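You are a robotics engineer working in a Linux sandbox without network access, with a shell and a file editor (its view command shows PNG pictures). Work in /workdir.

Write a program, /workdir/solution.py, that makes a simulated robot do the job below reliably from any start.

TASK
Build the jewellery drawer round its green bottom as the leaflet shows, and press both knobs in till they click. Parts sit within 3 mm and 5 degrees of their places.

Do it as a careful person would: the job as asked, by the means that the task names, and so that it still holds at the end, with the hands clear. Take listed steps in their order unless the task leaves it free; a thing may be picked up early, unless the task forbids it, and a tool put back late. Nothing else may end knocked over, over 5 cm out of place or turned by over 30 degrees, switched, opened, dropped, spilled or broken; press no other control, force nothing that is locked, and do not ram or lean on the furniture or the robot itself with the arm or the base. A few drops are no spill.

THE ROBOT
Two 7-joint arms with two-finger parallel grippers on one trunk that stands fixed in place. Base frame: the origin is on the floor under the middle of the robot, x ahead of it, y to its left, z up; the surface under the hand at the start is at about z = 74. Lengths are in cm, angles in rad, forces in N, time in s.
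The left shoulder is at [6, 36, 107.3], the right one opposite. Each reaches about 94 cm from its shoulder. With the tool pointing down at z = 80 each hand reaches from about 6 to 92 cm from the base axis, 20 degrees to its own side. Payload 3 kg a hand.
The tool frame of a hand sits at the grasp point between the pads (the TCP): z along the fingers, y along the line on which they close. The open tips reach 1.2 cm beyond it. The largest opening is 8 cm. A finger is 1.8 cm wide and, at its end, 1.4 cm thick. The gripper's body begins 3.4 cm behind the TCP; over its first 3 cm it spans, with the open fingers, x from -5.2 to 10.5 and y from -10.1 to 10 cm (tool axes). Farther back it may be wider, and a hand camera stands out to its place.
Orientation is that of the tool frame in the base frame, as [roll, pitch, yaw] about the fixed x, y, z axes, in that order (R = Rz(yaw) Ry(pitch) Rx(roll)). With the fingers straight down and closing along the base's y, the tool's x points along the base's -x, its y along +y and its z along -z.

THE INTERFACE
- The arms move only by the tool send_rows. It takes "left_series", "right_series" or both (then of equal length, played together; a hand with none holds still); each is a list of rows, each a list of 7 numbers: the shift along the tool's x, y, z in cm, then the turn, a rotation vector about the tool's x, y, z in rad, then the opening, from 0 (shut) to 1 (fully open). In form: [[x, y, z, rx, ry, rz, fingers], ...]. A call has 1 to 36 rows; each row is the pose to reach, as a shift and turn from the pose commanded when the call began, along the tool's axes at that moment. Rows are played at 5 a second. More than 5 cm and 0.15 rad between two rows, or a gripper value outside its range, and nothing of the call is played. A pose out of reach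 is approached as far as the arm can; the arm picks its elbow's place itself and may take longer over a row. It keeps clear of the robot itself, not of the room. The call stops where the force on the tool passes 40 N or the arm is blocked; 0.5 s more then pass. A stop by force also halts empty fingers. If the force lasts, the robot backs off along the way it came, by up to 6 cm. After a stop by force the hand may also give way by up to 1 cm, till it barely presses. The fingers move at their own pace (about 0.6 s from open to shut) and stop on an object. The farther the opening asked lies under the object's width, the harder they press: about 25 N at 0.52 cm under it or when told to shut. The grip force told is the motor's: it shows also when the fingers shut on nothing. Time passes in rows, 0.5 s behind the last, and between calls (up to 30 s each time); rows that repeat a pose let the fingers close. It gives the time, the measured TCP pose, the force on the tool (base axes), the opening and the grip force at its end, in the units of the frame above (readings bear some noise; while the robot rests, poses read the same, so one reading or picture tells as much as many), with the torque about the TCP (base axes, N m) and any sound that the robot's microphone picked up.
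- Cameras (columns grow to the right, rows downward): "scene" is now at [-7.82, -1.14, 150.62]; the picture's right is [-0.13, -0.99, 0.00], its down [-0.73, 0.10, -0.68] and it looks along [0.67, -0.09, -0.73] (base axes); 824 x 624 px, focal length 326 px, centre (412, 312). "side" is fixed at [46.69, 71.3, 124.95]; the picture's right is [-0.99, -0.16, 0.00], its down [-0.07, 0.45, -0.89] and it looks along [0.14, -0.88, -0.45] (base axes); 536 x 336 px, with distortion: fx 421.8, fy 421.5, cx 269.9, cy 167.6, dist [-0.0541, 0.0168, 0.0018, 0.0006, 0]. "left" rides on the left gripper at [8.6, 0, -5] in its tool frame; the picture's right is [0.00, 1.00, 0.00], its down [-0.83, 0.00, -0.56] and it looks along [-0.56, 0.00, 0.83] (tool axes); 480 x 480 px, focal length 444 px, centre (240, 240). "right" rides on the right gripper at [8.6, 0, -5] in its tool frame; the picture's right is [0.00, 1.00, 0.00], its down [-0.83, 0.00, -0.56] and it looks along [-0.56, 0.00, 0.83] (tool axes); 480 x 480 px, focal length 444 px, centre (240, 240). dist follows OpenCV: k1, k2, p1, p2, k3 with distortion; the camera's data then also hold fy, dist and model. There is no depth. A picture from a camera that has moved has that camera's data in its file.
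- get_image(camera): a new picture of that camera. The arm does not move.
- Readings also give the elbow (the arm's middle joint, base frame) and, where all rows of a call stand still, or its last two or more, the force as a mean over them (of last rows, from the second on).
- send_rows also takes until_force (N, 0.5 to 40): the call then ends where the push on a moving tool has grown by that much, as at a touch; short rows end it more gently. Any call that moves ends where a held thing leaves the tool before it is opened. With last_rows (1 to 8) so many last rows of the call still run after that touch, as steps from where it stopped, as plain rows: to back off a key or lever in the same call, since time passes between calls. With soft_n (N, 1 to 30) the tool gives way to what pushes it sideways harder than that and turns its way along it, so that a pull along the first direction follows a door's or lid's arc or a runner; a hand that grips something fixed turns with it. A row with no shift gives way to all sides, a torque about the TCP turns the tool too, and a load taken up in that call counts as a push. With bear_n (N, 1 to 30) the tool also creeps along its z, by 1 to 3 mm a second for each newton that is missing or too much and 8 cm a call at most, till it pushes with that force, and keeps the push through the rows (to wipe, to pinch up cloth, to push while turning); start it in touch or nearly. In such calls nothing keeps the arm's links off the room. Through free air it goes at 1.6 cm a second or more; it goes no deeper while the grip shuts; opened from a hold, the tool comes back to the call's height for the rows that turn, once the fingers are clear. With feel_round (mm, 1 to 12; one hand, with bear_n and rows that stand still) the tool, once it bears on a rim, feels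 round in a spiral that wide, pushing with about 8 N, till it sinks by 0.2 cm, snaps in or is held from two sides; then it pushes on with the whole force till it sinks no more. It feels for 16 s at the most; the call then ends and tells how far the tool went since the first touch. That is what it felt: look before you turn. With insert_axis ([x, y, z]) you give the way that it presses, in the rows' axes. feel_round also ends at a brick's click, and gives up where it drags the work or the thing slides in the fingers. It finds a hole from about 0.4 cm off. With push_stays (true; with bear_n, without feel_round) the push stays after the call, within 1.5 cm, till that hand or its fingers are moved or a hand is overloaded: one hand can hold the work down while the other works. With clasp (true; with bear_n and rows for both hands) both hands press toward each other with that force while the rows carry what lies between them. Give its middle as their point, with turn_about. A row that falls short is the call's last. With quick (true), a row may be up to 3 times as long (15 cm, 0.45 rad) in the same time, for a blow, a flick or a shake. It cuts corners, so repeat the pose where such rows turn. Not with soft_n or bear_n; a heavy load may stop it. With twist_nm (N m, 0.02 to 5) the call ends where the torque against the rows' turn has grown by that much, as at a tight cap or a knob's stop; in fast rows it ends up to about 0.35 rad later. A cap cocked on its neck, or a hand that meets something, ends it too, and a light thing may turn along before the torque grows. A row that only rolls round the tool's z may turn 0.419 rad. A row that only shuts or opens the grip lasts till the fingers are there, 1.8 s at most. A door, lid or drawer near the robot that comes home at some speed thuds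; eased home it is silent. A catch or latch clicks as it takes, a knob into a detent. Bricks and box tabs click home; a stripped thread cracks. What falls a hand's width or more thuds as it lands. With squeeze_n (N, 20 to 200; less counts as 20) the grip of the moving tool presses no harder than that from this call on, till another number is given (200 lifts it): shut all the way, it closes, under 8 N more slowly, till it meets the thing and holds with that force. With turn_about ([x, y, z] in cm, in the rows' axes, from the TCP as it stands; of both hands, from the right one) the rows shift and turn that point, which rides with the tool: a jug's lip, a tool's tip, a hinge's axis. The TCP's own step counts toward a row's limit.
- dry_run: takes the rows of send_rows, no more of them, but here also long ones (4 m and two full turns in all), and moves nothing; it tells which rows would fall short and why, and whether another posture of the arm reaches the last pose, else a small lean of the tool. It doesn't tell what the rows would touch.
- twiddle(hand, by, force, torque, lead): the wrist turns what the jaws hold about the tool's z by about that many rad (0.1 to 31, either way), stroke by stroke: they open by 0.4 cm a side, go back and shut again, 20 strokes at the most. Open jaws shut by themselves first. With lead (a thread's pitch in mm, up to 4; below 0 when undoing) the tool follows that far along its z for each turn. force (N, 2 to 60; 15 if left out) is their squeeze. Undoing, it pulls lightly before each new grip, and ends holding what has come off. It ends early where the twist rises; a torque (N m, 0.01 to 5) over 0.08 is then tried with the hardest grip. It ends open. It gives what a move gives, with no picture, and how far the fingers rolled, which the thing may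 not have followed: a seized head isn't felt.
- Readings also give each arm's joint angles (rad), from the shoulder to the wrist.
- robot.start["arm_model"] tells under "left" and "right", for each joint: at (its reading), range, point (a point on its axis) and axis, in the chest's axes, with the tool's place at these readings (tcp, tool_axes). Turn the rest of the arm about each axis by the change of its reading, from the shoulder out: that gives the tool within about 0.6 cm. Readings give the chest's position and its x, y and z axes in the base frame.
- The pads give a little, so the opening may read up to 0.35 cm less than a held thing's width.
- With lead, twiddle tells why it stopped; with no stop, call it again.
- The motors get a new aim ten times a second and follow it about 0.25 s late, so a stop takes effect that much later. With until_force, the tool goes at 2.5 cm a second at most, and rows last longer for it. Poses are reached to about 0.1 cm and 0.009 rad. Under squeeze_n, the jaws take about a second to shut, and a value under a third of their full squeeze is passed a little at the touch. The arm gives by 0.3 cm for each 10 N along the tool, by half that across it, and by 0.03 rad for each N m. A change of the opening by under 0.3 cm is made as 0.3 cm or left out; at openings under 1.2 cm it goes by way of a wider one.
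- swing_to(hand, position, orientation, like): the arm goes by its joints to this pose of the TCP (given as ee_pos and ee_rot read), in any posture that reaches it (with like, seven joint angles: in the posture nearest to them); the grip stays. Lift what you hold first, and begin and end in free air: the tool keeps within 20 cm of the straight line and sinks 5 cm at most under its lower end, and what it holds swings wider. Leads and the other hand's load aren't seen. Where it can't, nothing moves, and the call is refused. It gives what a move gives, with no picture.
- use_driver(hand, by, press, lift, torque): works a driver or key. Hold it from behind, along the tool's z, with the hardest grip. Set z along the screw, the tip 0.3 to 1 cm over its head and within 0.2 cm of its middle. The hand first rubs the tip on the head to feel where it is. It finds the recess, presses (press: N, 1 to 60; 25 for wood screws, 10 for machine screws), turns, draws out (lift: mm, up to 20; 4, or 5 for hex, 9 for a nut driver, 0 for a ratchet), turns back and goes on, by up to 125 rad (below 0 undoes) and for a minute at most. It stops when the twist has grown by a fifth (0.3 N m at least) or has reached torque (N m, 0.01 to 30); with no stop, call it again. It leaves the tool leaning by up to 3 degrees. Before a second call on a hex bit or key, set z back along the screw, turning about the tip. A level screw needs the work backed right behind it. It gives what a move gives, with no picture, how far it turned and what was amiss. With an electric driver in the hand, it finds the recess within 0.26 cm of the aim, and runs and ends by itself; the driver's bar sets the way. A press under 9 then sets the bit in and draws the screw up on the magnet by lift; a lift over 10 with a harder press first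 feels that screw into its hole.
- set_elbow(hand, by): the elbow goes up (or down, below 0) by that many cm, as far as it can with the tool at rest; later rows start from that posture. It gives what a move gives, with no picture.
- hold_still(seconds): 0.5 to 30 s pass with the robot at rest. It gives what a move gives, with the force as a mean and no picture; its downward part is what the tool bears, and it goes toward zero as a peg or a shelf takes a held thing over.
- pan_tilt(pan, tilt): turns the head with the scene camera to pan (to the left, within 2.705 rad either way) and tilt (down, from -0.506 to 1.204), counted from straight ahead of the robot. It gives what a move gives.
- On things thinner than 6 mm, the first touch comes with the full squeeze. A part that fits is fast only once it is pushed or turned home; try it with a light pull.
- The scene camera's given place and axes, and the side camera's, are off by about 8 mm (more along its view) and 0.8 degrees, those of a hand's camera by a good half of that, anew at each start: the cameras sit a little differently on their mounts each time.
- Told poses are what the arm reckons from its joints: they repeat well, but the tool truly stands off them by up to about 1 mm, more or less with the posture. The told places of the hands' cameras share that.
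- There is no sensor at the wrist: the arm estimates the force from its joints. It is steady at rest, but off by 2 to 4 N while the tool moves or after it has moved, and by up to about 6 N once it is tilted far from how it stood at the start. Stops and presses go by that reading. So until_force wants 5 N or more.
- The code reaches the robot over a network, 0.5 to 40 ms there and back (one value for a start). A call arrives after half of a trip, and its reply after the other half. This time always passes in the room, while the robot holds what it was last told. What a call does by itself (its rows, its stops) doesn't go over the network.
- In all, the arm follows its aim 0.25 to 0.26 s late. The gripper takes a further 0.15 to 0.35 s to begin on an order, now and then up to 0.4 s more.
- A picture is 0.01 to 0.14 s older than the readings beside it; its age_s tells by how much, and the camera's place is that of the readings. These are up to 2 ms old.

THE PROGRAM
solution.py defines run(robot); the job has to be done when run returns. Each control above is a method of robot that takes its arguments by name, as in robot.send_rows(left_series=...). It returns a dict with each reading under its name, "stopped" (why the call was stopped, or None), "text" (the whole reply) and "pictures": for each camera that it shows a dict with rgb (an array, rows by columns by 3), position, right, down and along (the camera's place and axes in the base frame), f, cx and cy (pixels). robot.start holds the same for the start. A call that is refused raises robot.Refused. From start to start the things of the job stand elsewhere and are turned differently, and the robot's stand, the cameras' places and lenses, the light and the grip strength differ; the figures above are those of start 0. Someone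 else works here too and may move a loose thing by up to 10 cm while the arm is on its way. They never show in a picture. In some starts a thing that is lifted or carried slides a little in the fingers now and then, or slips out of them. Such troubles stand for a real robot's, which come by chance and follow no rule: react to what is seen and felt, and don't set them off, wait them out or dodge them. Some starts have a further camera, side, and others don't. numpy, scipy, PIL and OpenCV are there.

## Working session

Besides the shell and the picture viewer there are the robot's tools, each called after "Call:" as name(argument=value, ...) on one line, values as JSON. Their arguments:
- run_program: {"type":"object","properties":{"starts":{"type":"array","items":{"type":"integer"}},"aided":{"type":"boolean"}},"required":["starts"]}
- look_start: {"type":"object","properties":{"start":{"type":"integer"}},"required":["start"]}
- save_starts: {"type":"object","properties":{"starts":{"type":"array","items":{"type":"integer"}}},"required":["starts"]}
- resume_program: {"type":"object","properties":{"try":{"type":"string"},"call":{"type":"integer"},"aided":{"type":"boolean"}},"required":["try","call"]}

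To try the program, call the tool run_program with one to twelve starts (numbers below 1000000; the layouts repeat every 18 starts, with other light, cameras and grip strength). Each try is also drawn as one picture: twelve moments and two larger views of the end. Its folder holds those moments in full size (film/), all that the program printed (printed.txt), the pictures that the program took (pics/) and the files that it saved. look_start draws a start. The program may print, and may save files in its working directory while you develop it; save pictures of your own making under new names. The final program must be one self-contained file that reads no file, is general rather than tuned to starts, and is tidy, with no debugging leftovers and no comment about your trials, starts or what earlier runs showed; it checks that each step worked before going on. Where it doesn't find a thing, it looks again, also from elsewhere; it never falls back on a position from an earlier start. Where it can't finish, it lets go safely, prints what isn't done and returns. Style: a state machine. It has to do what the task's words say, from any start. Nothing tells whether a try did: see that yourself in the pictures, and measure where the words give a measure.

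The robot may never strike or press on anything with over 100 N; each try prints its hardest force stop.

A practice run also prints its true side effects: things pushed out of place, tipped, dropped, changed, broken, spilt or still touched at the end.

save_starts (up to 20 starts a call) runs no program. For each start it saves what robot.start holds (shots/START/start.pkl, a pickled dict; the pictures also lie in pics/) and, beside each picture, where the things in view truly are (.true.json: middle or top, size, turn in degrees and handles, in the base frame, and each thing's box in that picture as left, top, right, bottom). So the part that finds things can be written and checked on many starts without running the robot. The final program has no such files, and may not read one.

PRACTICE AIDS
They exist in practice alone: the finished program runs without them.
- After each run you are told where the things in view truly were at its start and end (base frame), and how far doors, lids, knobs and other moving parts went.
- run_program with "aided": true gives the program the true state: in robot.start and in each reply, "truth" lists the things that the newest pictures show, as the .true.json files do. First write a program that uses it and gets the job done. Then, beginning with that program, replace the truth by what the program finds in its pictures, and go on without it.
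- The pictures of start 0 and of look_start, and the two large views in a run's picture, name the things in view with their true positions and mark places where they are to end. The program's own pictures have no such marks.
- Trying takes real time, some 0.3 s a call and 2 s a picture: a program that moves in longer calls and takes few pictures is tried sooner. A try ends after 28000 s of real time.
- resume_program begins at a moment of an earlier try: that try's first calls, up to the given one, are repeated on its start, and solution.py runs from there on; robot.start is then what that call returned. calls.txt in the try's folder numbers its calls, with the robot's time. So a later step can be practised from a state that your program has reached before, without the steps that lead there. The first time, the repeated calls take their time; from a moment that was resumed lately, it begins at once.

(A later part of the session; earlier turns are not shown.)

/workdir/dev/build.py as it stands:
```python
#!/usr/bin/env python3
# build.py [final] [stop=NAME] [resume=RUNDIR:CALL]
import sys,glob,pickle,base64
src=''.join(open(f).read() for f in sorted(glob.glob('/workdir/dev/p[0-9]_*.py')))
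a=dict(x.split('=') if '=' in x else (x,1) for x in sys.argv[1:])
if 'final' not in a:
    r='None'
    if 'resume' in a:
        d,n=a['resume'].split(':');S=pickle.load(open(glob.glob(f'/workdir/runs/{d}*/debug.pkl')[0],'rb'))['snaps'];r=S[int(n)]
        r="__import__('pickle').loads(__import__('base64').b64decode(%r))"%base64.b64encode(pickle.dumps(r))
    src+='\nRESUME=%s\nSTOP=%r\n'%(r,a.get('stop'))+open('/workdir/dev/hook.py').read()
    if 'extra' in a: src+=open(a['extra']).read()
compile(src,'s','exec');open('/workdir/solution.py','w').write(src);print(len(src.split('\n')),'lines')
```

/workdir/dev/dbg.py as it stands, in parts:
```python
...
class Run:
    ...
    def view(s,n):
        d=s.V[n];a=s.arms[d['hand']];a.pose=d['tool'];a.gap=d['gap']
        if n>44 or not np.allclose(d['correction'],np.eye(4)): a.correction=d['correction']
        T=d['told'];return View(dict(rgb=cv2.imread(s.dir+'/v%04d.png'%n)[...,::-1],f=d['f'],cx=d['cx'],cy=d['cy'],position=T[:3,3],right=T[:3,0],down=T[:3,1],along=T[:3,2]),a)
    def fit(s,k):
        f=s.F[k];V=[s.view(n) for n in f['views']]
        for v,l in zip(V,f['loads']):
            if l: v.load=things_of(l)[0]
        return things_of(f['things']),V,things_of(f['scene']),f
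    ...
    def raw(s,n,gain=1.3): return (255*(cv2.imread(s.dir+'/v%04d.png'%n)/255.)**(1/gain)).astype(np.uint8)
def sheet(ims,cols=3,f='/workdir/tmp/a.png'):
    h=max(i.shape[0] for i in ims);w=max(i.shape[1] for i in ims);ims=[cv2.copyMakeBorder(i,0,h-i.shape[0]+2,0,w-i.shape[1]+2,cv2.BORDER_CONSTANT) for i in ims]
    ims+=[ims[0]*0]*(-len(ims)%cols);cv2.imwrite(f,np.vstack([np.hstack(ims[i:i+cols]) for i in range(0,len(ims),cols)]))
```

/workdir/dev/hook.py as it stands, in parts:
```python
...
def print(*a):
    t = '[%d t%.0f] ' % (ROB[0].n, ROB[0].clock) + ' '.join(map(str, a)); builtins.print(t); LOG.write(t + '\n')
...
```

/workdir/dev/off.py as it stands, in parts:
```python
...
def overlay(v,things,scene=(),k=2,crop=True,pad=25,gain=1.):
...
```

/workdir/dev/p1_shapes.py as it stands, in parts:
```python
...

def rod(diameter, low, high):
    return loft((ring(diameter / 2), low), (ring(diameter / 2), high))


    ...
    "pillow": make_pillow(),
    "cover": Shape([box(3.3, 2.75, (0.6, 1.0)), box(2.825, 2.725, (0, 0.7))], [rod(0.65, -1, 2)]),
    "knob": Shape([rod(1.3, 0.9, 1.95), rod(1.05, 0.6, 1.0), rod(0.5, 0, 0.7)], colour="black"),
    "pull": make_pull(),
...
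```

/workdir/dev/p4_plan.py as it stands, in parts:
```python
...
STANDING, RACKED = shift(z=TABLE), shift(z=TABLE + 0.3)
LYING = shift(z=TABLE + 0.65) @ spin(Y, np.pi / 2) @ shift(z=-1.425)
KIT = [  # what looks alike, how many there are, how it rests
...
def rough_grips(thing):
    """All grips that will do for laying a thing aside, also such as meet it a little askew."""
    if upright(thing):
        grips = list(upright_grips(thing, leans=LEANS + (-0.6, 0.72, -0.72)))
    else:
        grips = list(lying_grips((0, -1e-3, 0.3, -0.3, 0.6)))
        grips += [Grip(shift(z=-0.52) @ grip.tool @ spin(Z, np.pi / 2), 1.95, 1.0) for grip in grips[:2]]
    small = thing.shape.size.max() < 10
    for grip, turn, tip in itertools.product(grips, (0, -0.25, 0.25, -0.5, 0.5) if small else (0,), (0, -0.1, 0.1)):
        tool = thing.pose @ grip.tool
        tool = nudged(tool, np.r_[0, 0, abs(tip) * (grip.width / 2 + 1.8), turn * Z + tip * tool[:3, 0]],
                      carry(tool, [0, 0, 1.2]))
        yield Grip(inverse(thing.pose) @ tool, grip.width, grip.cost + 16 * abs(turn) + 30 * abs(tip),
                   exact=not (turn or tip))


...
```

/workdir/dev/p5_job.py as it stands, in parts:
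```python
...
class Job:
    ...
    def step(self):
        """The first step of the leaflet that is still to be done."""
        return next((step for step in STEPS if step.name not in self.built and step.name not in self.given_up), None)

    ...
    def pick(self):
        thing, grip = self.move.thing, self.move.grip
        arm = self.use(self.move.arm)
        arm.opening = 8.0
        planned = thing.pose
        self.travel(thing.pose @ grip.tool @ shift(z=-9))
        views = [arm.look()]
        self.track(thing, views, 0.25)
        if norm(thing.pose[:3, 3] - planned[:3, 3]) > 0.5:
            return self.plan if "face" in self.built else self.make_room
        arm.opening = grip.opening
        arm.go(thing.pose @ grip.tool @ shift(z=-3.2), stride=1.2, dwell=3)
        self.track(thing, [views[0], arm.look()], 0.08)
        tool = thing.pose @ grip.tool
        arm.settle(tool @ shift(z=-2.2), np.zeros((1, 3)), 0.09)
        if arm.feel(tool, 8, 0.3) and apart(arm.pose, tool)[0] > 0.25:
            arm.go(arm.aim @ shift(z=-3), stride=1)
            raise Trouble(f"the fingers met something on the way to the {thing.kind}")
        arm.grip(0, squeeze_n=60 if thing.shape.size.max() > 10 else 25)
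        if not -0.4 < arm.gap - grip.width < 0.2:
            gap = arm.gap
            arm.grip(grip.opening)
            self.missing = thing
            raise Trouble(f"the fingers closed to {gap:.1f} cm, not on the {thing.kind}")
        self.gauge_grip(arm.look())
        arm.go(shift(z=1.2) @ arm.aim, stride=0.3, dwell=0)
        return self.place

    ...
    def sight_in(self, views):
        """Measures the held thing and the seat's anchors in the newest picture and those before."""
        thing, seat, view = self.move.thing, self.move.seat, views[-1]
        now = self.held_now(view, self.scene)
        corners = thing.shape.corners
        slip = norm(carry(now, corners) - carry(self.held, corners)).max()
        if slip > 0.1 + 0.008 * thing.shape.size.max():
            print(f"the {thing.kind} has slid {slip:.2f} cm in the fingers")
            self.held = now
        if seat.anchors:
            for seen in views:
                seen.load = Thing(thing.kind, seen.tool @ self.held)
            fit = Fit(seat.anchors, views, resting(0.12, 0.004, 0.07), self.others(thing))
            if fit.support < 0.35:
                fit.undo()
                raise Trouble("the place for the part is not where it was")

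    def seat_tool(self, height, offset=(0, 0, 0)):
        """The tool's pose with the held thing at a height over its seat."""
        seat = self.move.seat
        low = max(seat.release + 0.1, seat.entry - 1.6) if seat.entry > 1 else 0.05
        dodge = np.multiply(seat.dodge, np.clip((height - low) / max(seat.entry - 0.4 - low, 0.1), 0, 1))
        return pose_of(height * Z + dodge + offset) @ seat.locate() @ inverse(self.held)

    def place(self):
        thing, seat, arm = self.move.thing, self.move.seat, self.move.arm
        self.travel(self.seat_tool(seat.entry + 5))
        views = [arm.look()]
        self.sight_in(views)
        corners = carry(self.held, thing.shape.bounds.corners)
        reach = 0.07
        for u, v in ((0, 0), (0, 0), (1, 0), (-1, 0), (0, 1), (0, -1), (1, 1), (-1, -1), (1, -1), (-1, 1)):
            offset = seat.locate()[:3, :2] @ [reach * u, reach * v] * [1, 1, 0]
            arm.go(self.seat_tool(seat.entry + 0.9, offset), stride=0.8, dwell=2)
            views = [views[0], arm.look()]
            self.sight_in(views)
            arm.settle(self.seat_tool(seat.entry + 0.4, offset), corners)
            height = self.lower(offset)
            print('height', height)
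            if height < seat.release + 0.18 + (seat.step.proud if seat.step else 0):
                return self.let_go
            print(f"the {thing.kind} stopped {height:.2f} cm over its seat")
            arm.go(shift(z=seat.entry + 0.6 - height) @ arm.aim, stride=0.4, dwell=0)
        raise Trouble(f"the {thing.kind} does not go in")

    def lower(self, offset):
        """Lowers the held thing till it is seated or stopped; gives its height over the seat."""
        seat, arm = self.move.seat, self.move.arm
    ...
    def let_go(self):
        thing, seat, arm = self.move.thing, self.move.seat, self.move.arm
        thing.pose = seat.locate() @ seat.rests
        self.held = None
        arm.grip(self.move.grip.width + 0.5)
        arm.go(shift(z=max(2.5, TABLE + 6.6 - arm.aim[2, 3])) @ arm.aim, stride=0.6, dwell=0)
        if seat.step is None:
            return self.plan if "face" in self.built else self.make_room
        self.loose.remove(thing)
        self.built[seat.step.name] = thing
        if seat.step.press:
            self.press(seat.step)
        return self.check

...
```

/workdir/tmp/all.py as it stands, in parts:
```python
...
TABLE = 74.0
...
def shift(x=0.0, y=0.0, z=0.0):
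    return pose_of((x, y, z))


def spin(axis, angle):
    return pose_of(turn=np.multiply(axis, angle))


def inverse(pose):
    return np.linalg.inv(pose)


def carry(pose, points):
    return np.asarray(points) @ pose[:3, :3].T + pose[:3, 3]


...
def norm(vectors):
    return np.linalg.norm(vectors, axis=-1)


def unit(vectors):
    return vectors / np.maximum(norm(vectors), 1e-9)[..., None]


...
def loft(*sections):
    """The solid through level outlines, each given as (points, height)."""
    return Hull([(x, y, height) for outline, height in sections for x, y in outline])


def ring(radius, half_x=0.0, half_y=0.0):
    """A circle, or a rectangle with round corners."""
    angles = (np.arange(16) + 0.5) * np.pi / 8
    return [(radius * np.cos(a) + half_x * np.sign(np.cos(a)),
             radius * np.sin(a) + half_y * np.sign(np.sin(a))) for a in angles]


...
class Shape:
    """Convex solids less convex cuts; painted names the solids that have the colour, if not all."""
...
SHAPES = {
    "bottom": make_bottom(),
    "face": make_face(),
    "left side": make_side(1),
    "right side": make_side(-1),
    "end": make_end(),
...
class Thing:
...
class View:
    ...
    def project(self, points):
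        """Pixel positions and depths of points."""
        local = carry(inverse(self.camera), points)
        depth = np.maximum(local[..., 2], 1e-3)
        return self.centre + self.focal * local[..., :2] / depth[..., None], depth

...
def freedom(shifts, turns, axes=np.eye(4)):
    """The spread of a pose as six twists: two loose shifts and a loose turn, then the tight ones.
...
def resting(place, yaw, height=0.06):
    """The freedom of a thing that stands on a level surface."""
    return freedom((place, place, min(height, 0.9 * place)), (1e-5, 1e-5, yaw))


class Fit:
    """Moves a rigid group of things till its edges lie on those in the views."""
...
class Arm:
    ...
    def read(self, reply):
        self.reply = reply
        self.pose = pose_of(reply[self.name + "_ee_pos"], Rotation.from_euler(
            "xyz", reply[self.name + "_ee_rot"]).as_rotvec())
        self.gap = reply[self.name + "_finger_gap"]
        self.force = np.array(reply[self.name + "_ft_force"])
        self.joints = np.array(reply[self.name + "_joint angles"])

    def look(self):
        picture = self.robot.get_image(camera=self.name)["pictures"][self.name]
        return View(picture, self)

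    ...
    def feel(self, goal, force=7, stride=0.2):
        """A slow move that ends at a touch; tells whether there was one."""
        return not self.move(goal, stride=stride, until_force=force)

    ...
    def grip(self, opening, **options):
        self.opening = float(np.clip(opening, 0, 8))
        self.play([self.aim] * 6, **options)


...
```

View /workdir/tmp/a.png

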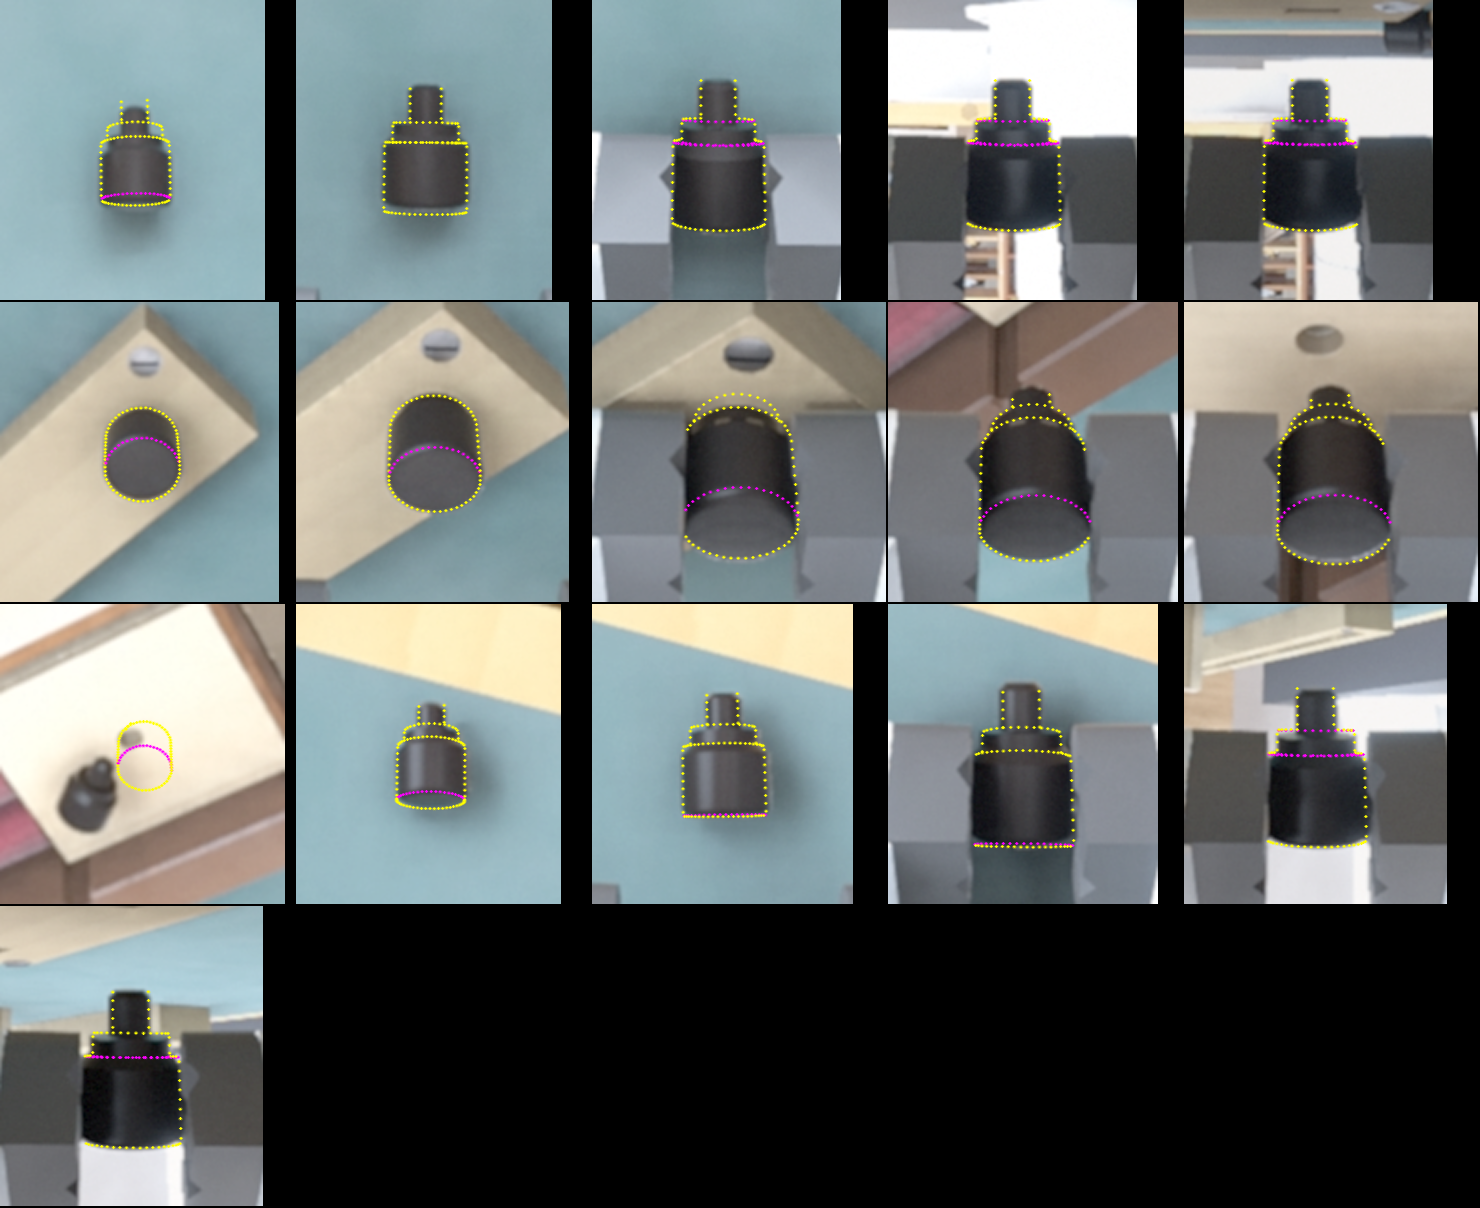

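```bash
cd /workdir && cat > tmp/v.py <<'E'
exec(open('/workdir/dev/dbg.py').read())
R=Run('013')
for n in sorted(R.V):
    if 498<n<600:
        for t in R.V[n]['truth']:
            if 'knob' in t['name']: print(n,t,'tool',R.V[n]['tool'][:3,3])
ims=[]
for n in (502,507,512,535,560,566,571,525):
    i=[i for i,f in enumerate(R.F) if f['views'][-1]==n and f['things'][0][0]=='knob'][-1];T,V,S,f=R.fit(i)
    c=V[-1].project(T[0].middle)[0].astype(int);im=R.raw(n,2.0)[c[1]-62:c[1]+62,c[0]-48:c[0]+48];ims.append(cv2.resize(im,None,fx=4,fy=4,interpolation=cv2.INTER_CUBIC))
sheet(ims,4)
E
python3 tmp/v.py | cut -c1-220 | head -24
```

```text
500 {'name': 'ebony knob', 'centre': [46.7, -31.8, 74.7], 'size': [1.4, 1.4, 1.9], 'yaw': -175.0, 'tilt': 92, 'foot_top_z': [73.9, 75.5]} tool [ 51.89 -17.3   81.94]
502 {'name': 'ebony knob', 'centre': [46.7, -31.8, 74.7], 'size': [1.4, 1.4, 1.9], 'yaw': -175.0, 'tilt': 92, 'foot_top_z': [73.9, 75.5]} tool [ 55.79 -17.77  77.75]
507 {'name': 'ebony knob', 'centre': [46.7, -31.8, 74.7], 'size': [1.4, 1.4, 1.9], 'yaw': -175.0, 'tilt': 92, 'foot_top_z': [73.9, 75.5]} tool [ 57.84 -17.99  75.45]
512 {'name': 'ebony knob', 'centre': [46.7, -31.8, 74.7], 'size': [1.4, 1.4, 1.9], 'yaw': -175.0, 'tilt': 92, 'foot_top_z': [73.9, 75.5]} tool [ 57.47 -28.56  82.37]
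514 {'name': 'ebony knob', 'centre': [46.7, -31.8, 74.7], 'size': [1.4, 1.4, 1.9], 'yaw': -175.0, 'tilt': 92, 'foot_top_z': [73.9, 75.5]} tool [ 57.4  -28.46  78.16]
523 {'name': 'ebony knob', 'centre': [46.7, -31.8, 74.7], 'size': [1.4, 1.4, 1.9], 'yaw': -175.0, 'tilt': 92, 'foot_top_z': [73.9, 75.5]} tool [ 56.93 -28.47  85.63]
525 {'name': 'ebony knob', 'centre': [46.7, -31.8, 74.7], 'size': [1.4, 1.4, 1.9], 'yaw': -175.0, 'tilt': 92, 'foot_top_z': [73.9, 75.5]} tool [ 57.05 -28.59  79.75]
529 {'name': 'ebony knob', 'centre': [46.7, -31.8, 74.7], 'size': [1.4, 1.4, 1.9], 'yaw': -175.0, 'tilt': 92, 'foot_top_z': [73.9, 75.5]} tool [ 57.05 -28.52  76.55]
558 {'name': 'ebony knob', 'centre': [46.7, -31.8, 74.7], 'size': [1.4, 1.4, 1.9], 'yaw': -175.0, 'tilt': 92, 'foot_top_z': [73.9, 75.5]} tool [ 44.72 -24.71  81.59]
560 {'name': 'ebony knob', 'centre': [46.7, -31.8, 74.7], 'size': [1.4, 1.4, 1.9], 'yaw': -175.0, 'tilt': 92, 'foot_top_z': [73.9, 75.5]} tool [ 45.92 -28.84  77.68]
566 {'name': 'ebony knob', 'centre': [46.7, -31.8, 74.7], 'size': [1.4, 1.4, 1.9], 'yaw': -175.0, 'tilt': 92, 'foot_top_z': [73.9, 75.6]} tool [ 46.47 -30.99  75.5 ]
571 {'name': 'ebony knob', 'centre': [56.9, -28.5, 81.6], 'size': [1.4, 1.4, 1.9], 'yaw': -70.0, 'tilt': 8, 'foot_top_z': [80.5, 82.7]} tool [ 57.28 -29.14  82.5 ]
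573 {'name': 'ebony knob', 'centre': [57.0, -28.5, 77.4], 'size': [1.4, 1.4, 1.9], 'yaw': -70.0, 'tilt': 9, 'foot_top_z': [76.3, 78.4]} tool [ 57.27 -29.11  78.3 ]
580 {'name': 'ebony knob', 'centre': [57.0, -28.6, 77.4], 'size': [1.4, 1.4, 1.9], 'yaw': -70.0, 'tilt': 13, 'foot_top_z': [76.3, 78.6]} tool [ 57.31 -29.2   78.41]
588 {'name': 'ebony knob', 'centre': [57.0, -28.6, 77.5], 'size': [1.4, 1.4, 1.9], 'yaw': -70.0, 'tilt': 13, 'foot_top_z': [76.4, 78.6]} tool [ 57.35 -29.17  78.43]
594 {'name': 'ebony knob', 'centre': [57.2, -28.8, 77.5], 'size': [1.4, 1.4, 1.9], 'yaw': -70.0, 'tilt': 12, 'foot_top_z': [76.4, 78.6]} tool [ 57.54 -29.37  78.44]
599 {'name': 'ebony knob', 'centre': [57.1, -28.8, 77.4], 'size': [1.4, 1.4, 1.9], 'yaw': -70.0, 'tilt': 12, 'foot_top_z': [76.4, 78.5]} tool [ 57.4  -29.38  78.41]
```

View /workdir/tmp/a.png

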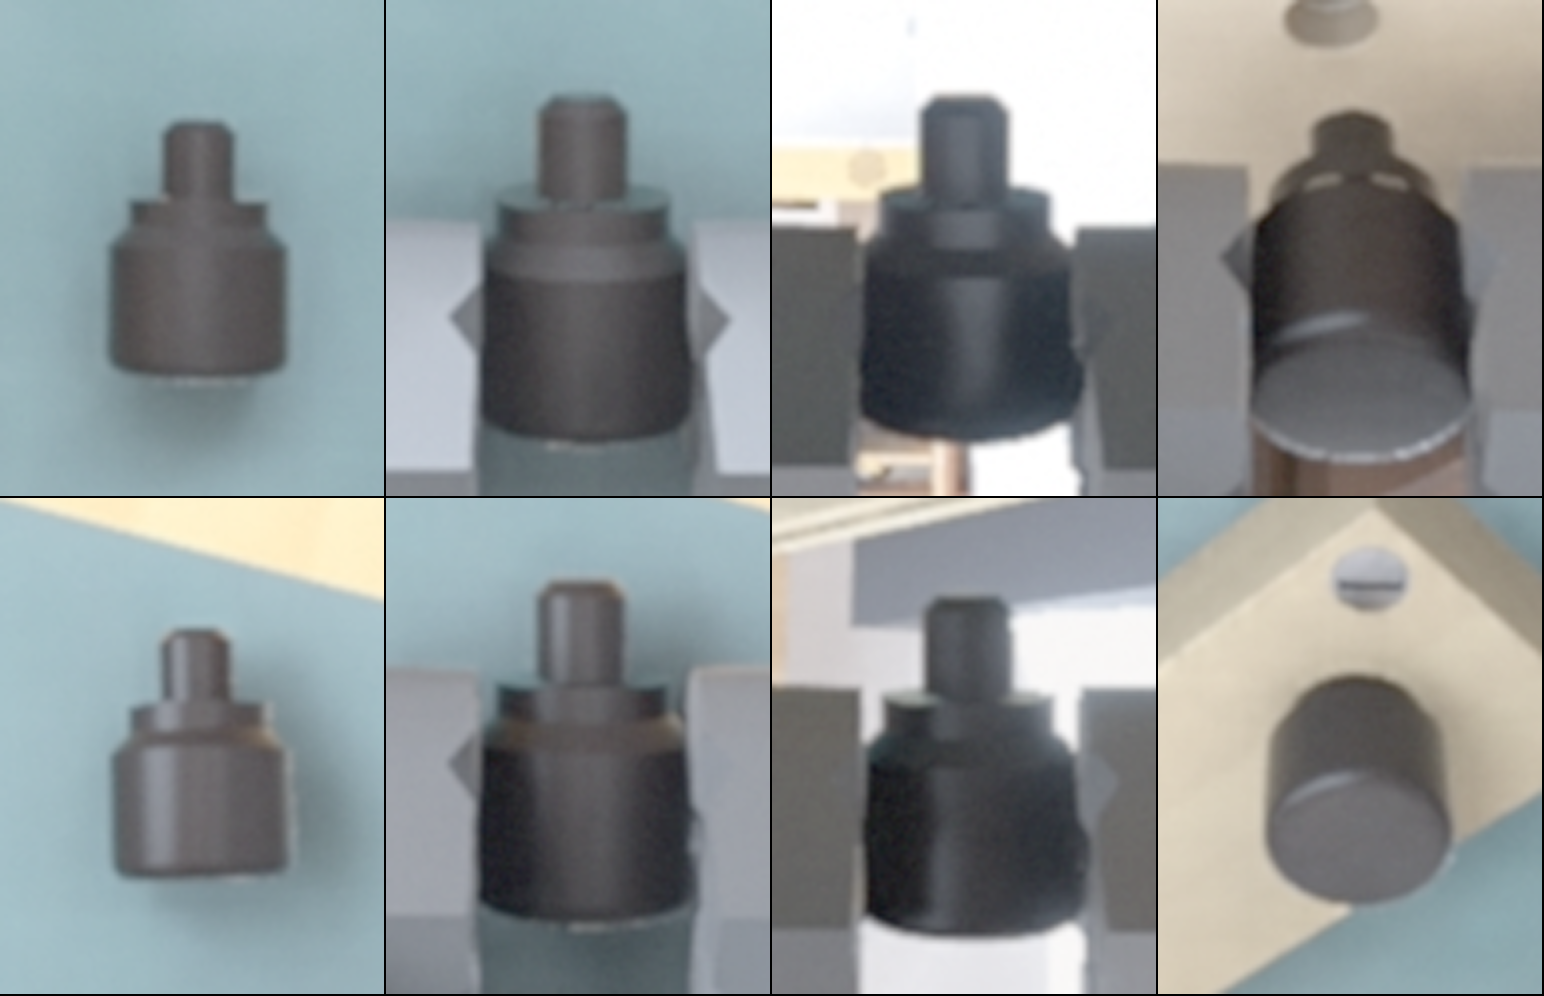

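```bash
cd /workdir && export OMP_NUM_THREADS=1 OPENBLAS_NUM_THREADS=1 && cat > tmp/v.py <<'E'
exec(open('/workdir/dev/dbg.py').read())
R=Run('013')
def turned(*pr): return loft(*[(ring(d/2/0.99),z) for d,z in pr])
def mk(D,C,S,zc,zk,H,r,ch):
    return Shape([turned((C,zc),(D,zk),(D,H-r),(D-2*r,H)),turned((C,0.6),(C,zc+.02)),turned((S-2*ch,0),(S,ch),(S,0.62))],colour='black')
def lastfit(n): return [i for i,f in enumerate(R.F) if f['views'][-1]==n and f['things'][0][0]=='knob'][-1]
data={n:R.fit(lastfit(n)) for n in (502,507,512,514,533,535,560,566,571,573,525,529)}
def ev(sh,show=False):
    out=[];ims=[]
    for n,(T,V,S,f) in data.items():
        t=Thing('knob',T[0].pose,sh);v=V[-1]
        sp=resting(0.08,0.1,0.07) if len(V)>1 else freedom((0.2,0.03,0.2),(0.002,0.08,0.002),v.tool)
        S=[s for s in S if s.kind in('stand',)]
        for _ in range(2): F=Fit([t],V,sp,S)
        out.append(F.support)
        if show: print(n,'%.2f'%F.support,t.pose[:3,3] if len(V)>1 else (inverse(v.tool)@t.pose)[:3,2:].T.ravel(),t.middle);ims.append(overlay(v,[t],S,crop=380,pad=10,gain=1.8))
    if show: sheet(ims,6)
    return np.mean(out)
x=np.array([1.35,1.05,0.52,0.8,0.96,1.9,0.07,0.07]);best=ev(mk(*x));print(best,ev(SHAPES['knob']))
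for it in range(2):
    for k in range(8):
        for d in(0.03,-0.03):
            y=x.copy();y[k]+=d/(1+it);e=ev(mk(*y))
            if e>best: best,x=e,y;break
    print(best,x)
ev(mk(*x),True)
E
timeout 550 python3 tmp/v.py
```

```text
0.7210838205754205 0.7207573707382129
0.7476178558716972 [1.35 1.05 0.55 0.8  0.96 1.9  0.04 0.1 ]
0.7557143586208972 [1.335 1.05  0.565 0.815 0.96  1.915 0.04  0.085]
502 0.67 [ 59.699 -18.29   74.519] [ 58.749 -18.165  74.519]
507 0.81 [-0.77   0.    -0.638  0.716 -0.002  2.056] [ 58.801 -18.117  74.379]
512 0.77 [-0.761  0.    -0.648  0.659 -0.013  2.116] [ 56.434 -28.55   81.289]
514 0.77 [-0.767 -0.    -0.642  0.673  0.015  2.108] [ 56.373 -28.477  77.075]
533 0.75 [ 0.034 -0.001 -0.999 -0.226 -0.003  2.129] [57.721  4.882 83.199]
535 0.77 [ 0.05  -0.    -0.999 -0.125  0.011  2.018] [58.041  4.569 79.321]
560 0.71 [ 46.987 -32.762  74.577] [ 46.727 -31.84   74.577]
566 0.75 [-0.651  0.001 -0.759  0.237 -0.046  2.145] [ 46.737 -31.759  74.275]
571 0.75 [-0.69   0.    -0.724  0.333  0.015  2.103] [ 56.731 -28.208  81.538]
573 0.78 [-0.682  0.    -0.731  0.364 -0.04   2.094] [ 56.794 -28.208  77.305]
525 0.77 [ 57.047 -28.522  74.516] [ 57.046 -28.522  75.474]
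529 0.76 [-0.093 -0.    -0.996  0.145 -0.028  2.004] [ 57.105 -28.534  75.499]
```

View /workdir/tmp/a.png

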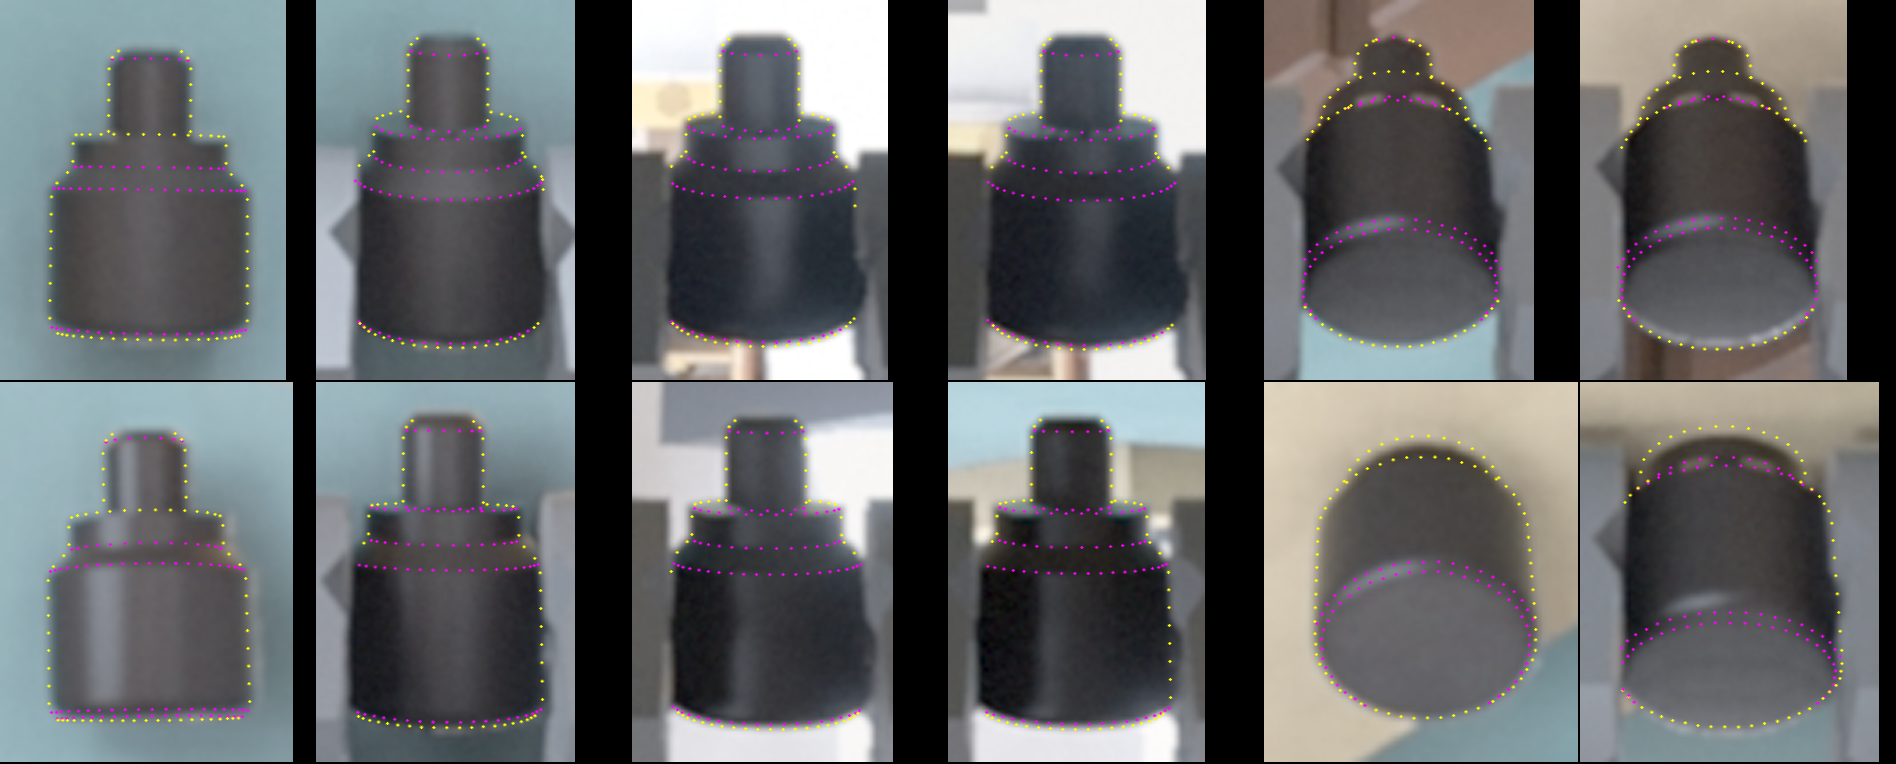

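```bash
cd /workdir && export OMP_NUM_THREADS=1 OPENBLAS_NUM_THREADS=1 && python3 - <<'E'
s=open('tmp/v.py').read()
a=s.index('def ev(')
s=s[:a]+'''
def ev(sh,show=False):
    out=[];ims=[];H={}
    for n in (502,507,512,514,560,566,571,573):
        T,V,S,f=data[n];v=V[-1];t=Thing('knob',T[0].pose,sh)
        if n in(502,507,560,566):
            yaw=np.arctan2(t.pose[1,2],t.pose[0,2]);m=t.middle;t.pose=shift(*m[:2],74.66)@spin(Z,yaw)@spin(Y,np.pi/2+0.03)@shift(z=-0.95)
            for _ in range(2): F=Fit([t],V,resting(0.15,0.05,1e-4),[])
            H=inverse(v.tool)@t.pose
        else:
            t.pose=v.tool@H;F=Fit([t],V,freedom((0.015,0.015,0.015),(0.002,0.01,0.002),v.tool),[])
        out.append(F.support)
        if show:
            ims.append(overlay(v,[t],[],crop=380,pad=10,gain=1.8));F2=Fit([t],V[-1:],freedom((0.2,0.03,0.2),(0.002,0.08,0.002),v.tool),[])
            d=F2.spread@F2.amounts;print(n,'%.2f %.2f'%(F.support,F2.support),v.tool[:3,:3].T@d[:3],v.tool[:3,:3].T@d[3:])
    if show: sheet(ims,4)
    return np.mean(out)
x=np.array([1.3,1.02,0.55,0.8,0.94,1.87,0.05,0.08]);best=ev(mk(*x));print(best,ev(SHAPES['knob']))
for it in range(3):
    for k in range(8):
        for d in(0.03,-0.03):
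            y=x.copy();y[k]+=d/(1+it//2);e=ev(mk(*y))
            if e>best: best,x=e,y;break
    print(best,x)
ev(mk(*x),True)
'''
open('tmp/v.py','w').write(s)
E
timeout 550 python3 tmp/v.py
```

```text
0.730004965461643 0.6182550321416783
0.8062460397935556 [1.3  1.05 0.55 0.77 0.97 1.87 0.02 0.11]
0.8077045664183689 [1.3  1.05 0.55 0.74 1.   1.87 0.02 0.11]
0.8078849395986822 [1.285 1.05  0.55  0.74  1.    1.87  0.02  0.11 ]
502 0.70 0.83 [ 0.08   0.001 -0.048] [ 0.     0.024 -0.   ]
507 0.85 0.85 [ 0.023 -0.001 -0.014] [-0.     0.009  0.   ]
512 0.81 0.82 [-0.037  0.     0.027] [ 0.     0.008 -0.   ]
514 0.85 0.86 [-0.037  0.004  0.03 ] [-0.     0.014  0.   ]
560 0.75 0.84 [ 0.096  0.004 -0.072] [ 0.     0.031 -0.   ]
566 0.80 0.81 [-0.095  0.004  0.04 ] [ 0.   -0.05 -0.  ]
571 0.84 0.86 [0.004 0.009 0.001] [-0.     0.009  0.   ]
573 0.86 0.86 [-0.009  0.002  0.011] [-0.     0.011  0.   ]
```

```bash
cd /workdir && python3 - <<'E'
s=open('dev/p1_shapes.py').read()
s=s.replace('''def rod(diameter, low, high):
    return loft((ring(diameter / 2), low), (ring(diameter / 2), high))
''','''def turned(*profile):
    """A round solid through (diameter, height) pairs."""
    return loft(*[(ring(0.505 * diameter), height) for diameter, height in profile])
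''')
s=s.replace('[rod(0.65, -1, 2)]','[turned((0.65, -1), (0.65, 2))]')
s=s.replace('''Shape([rod(1.3, 0.9, 1.95), rod(1.05, 0.6, 1.0), rod(0.5, 0, 0.7)], colour="black"),''','''Shape([turned((1.05, 0.76), (1.3, 0.98), (1.3, 1.87)), turned((1.05, 0.6), (1.05, 0.78)),
                   turned((0.35, 0), (0.55, 0.1), (0.55, 0.62))], colour="black"),''')
open('dev/p1_shapes.py','w').write(s)
s=open('dev/p4_plan.py').read()
s=s.replace("LYING = shift(z=TABLE + 0.65) @ spin(Y, np.pi / 2) @ shift(z=-1.425)","LYING = shift(z=TABLE + 0.65) @ spin(Y, np.pi / 2 + 0.025) @ shift(z=-1.425)")
s=s.replace("shift(z=-0.52) @ grip.tool @ spin(Z, np.pi / 2), 1.95","shift(z=-0.56) @ grip.tool @ spin(Z, np.pi / 2), 1.87")
open('dev/p4_plan.py','w').write(s)
s=open('dev/p5_job.py').read()
s=s.replace('''        slip = norm(carry(now, corners) - carry(self.held, corners)).max()
''','''        moves, ray = carry(now, corners) - carry(self.held, corners), unit(carry(now, corners) - view.arm.mount[:3, 3])
        slip = norm(moves - 0.6 * ray * (moves * ray).sum(1, keepdims=True)).max()
''')
s=s.replace("squeeze_n=60 if thing.shape.size.max() > 10 else 25","squeeze_n=25 if thing.shape.colour == \"red\" else 60")
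s=s.replace('''            print('height', height)
''','''            print('height', height)
            if seat.step and thing.kind == "knob":
                for force in (10, 10, 10):
                    arm.feel(shift(z=-0.8) @ arm.aim, force, 0.1)
                    print('pushed', arm.pose[2, 3] - self.seat_tool(0)[2, 3], arm.force, arm.reply["text"][-200:])
                    arm.look()
                    if "click" in arm.reply["text"]:
                        break
''')
s=s.replace("        if seat.step.press:\n","        if seat.step.press and thing.kind != 'knob':\n")
open('dev/p5_job.py','w').write(s)
E
dev/build.py resume=013:497; head -3 runs/013_start22/calls.txt; tail -1 runs/013_start22/calls.txt
```

```text
1743 lines
1 2.9 s send_rows
2 5.0 s send_rows
3 6.9 s send_rows
631 849.8 s send_rows
```

Call:
resume_program(try="runs/013_start22", call=497, aided=true)

```text
start 22: the program ran to its end; ended at 997 s after 222 calls; force stops 0; side effects: none; picture: runs/014_start22/film.png
truly, at the start (base frame, cm): lined drawer bottom middle [63.1, 5.0, 74.2], turned 91.0 degrees; drawer face middle [46.1, 13.1, 76.5], turned -91.0 degrees; drawer end middle [41.2, 3.0, 76.8], turned -90.0 degrees; drawer side middle [63.3, 24.5, 76.8], turned -90.0 degrees; short divider middle [63.3, 33.0, 75.6], turned -90.0 degrees; drawer side middle [63.3, 20.0, 76.8], turned -90.0 degrees; short divider middle [63.3, 28.8, 75.6], turned -90.0 degrees; long divider middle [50.8, 27.5, 75.6], turned -90.0 degrees; ring roll middle [55.7, -13.9, 75.4], turned 16.0 degrees; ring roll middle [47.9, -7.1, 75.4], turned 25.0 degrees; ring roll middle [76.0, -25.0, 75.4], turned 27.0 degrees; watch pillow middle [64.8, -32.6, 75.8], turned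 -132.0 degrees; small cover middle [46.3, -17.1, 74.5], turned -76.0 degrees; drawer pull middle [53.3, 30.4, 76.1], turned 4.0 degrees; small cover middle [66.6, -18.4, 74.5], turned 138.0 degrees; drawer pull middle [52.2, -1.9, 76.1], turned 90.0 degrees
truly, at the end (base frame, cm): lined drawer bottom middle [61.1, 4.9, 74.2], turned 91.0 degrees; drawer face middle [54.4, 4.8, 76.5], turned -89.0 degrees; drawer end middle [67.5, 5.1, 76.5], turned -89.0 degrees; drawer side middle [61.6, 14.8, 76.5], turned -88.0 degrees; short divider middle [61.2, 1.7, 75.7], turned -89.0 degrees; drawer side middle [62.1, -4.9, 76.5], turned -89.0 degrees; short divider middle [61.1, 8.1, 75.7], turned -88.0 degrees; long divider middle [61.1, 4.9, 75.8], turned -89.0 degrees; ring roll middle [57.8, 11.3, 75.9], turned 92.0 degrees; ring roll middle [59.8, 11.3, 75.9], turned 91.0 degrees; ring roll middle [56.0, 11.2, 75.9], turned 91.0 degrees; watch pillow middle [58.3, -1.6, 76.3], turned -89.0 degrees; small cover middle [64.2, 5.0, 76.9], turned -89.0 degrees; drawer pull middle [52.9, 10.5, 76.9], turned -89.0 degrees; small cover middle [58.0, 4.8, 76.9], turned 91.0 degrees; drawer pull middle [53.1, -1.1, 76.9], turned -89.0 degrees
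ht 0.28577129987084504
[538 t745] height 0.16619463364590104
[539 t748] pushed 0.03619463364590558 [ 0.  -0.1  0.6]  pan, tilt: [0.061, 0.862]
heard: snap
stopped in row 9 (right hand): the force on the tool changed by as much as was asked; the commanded pose now lies on the row's line, as far along as the tool got
[541 t749] pushed 0.06619463364590672 [-0.1 -0.4  0.9] , 1.0]]
head pan, tilt: [0.061, 0.862]
stopped in row 6 (right hand): the force on the tool changed by as much as was asked; the commanded pose now lies on the row's line, as far along as the tool got
[543 t751] pushed 0.06619463364590672 [-0.1  0.3  0.9] , 1.0]]
head pan, tilt: [0.061, 0.862]
stopped in row 6 (right hand): the force on the tool changed by as much as was asked; the commanded pose now lies on the row's line, as far along as the tool got
[551 t760] front knob: off [-0.02 -0.02 -0.03] turned 0.000 support 0.84 free 0.86 dz -0.00
[571 t786] height 0.31749835539046956
[594 t817] height 0.15357995322578688
[595 t819] pushed 0.15357995322578688 [-1.7  0.4  3.1] , 1.0]]
head pan, tilt: [0.061, 0.862]
stopped in row 6 (right hand): the force on the tool changed by as much as was asked; the commanded pose now lies on the row's line, as far along as the tool got
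[597 t821] pushed 0.15357995322578688 [-1.8  1.2  2.8] , 1.0]]
head pan, tilt: [0.061, 0.862]
stopped in row 8 (right hand): the force on the tool changed by as much as was asked; the commanded pose now lies on the row's line, as far along as the tool got
[599 t823] pushed 0.15357995322578688 [-0.8 -0.5  1.8] , 1.0]]
head pan, tilt: [0.061, 0.862]
stopped in row 7 (right hand): the force on the tool changed by as much as was asked; the commanded pose now lies on the row's line, as far along as the tool got
[607 t831] back knob: off [-0.02 -0.1   0.03] turned 0.000 support 0.91 free 0.91 dz -0.00
[629 t867] height 1.176314070647308
[637 t881] press left pull -0.08674996084360487 [-1.2  1.4  2.6] False
[643 t887] left pull: off [ 0.03 -0.13  0.05] turned -0.031 support 0.73 free 0.85 dz -0.19
[654 t901] place: the left arm was stopped: stopped in row 4 (left hand): the held thing left the tool; the commanded pose is now the measured one
[660 t908] found the pull again
[682 t935] height 0.07886845054635216
[704 t973] height 1.147136258540698
[712 t987] press right pull -0.10383061684389361 [-0.9  1.4  0.9] False
[718 t993] right pull: off [-0.04 -0.13  0.09] turned -0.012 support 0.75 free 0.82 dz -0.16
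[719 t997] calls 719 cpu 9
```

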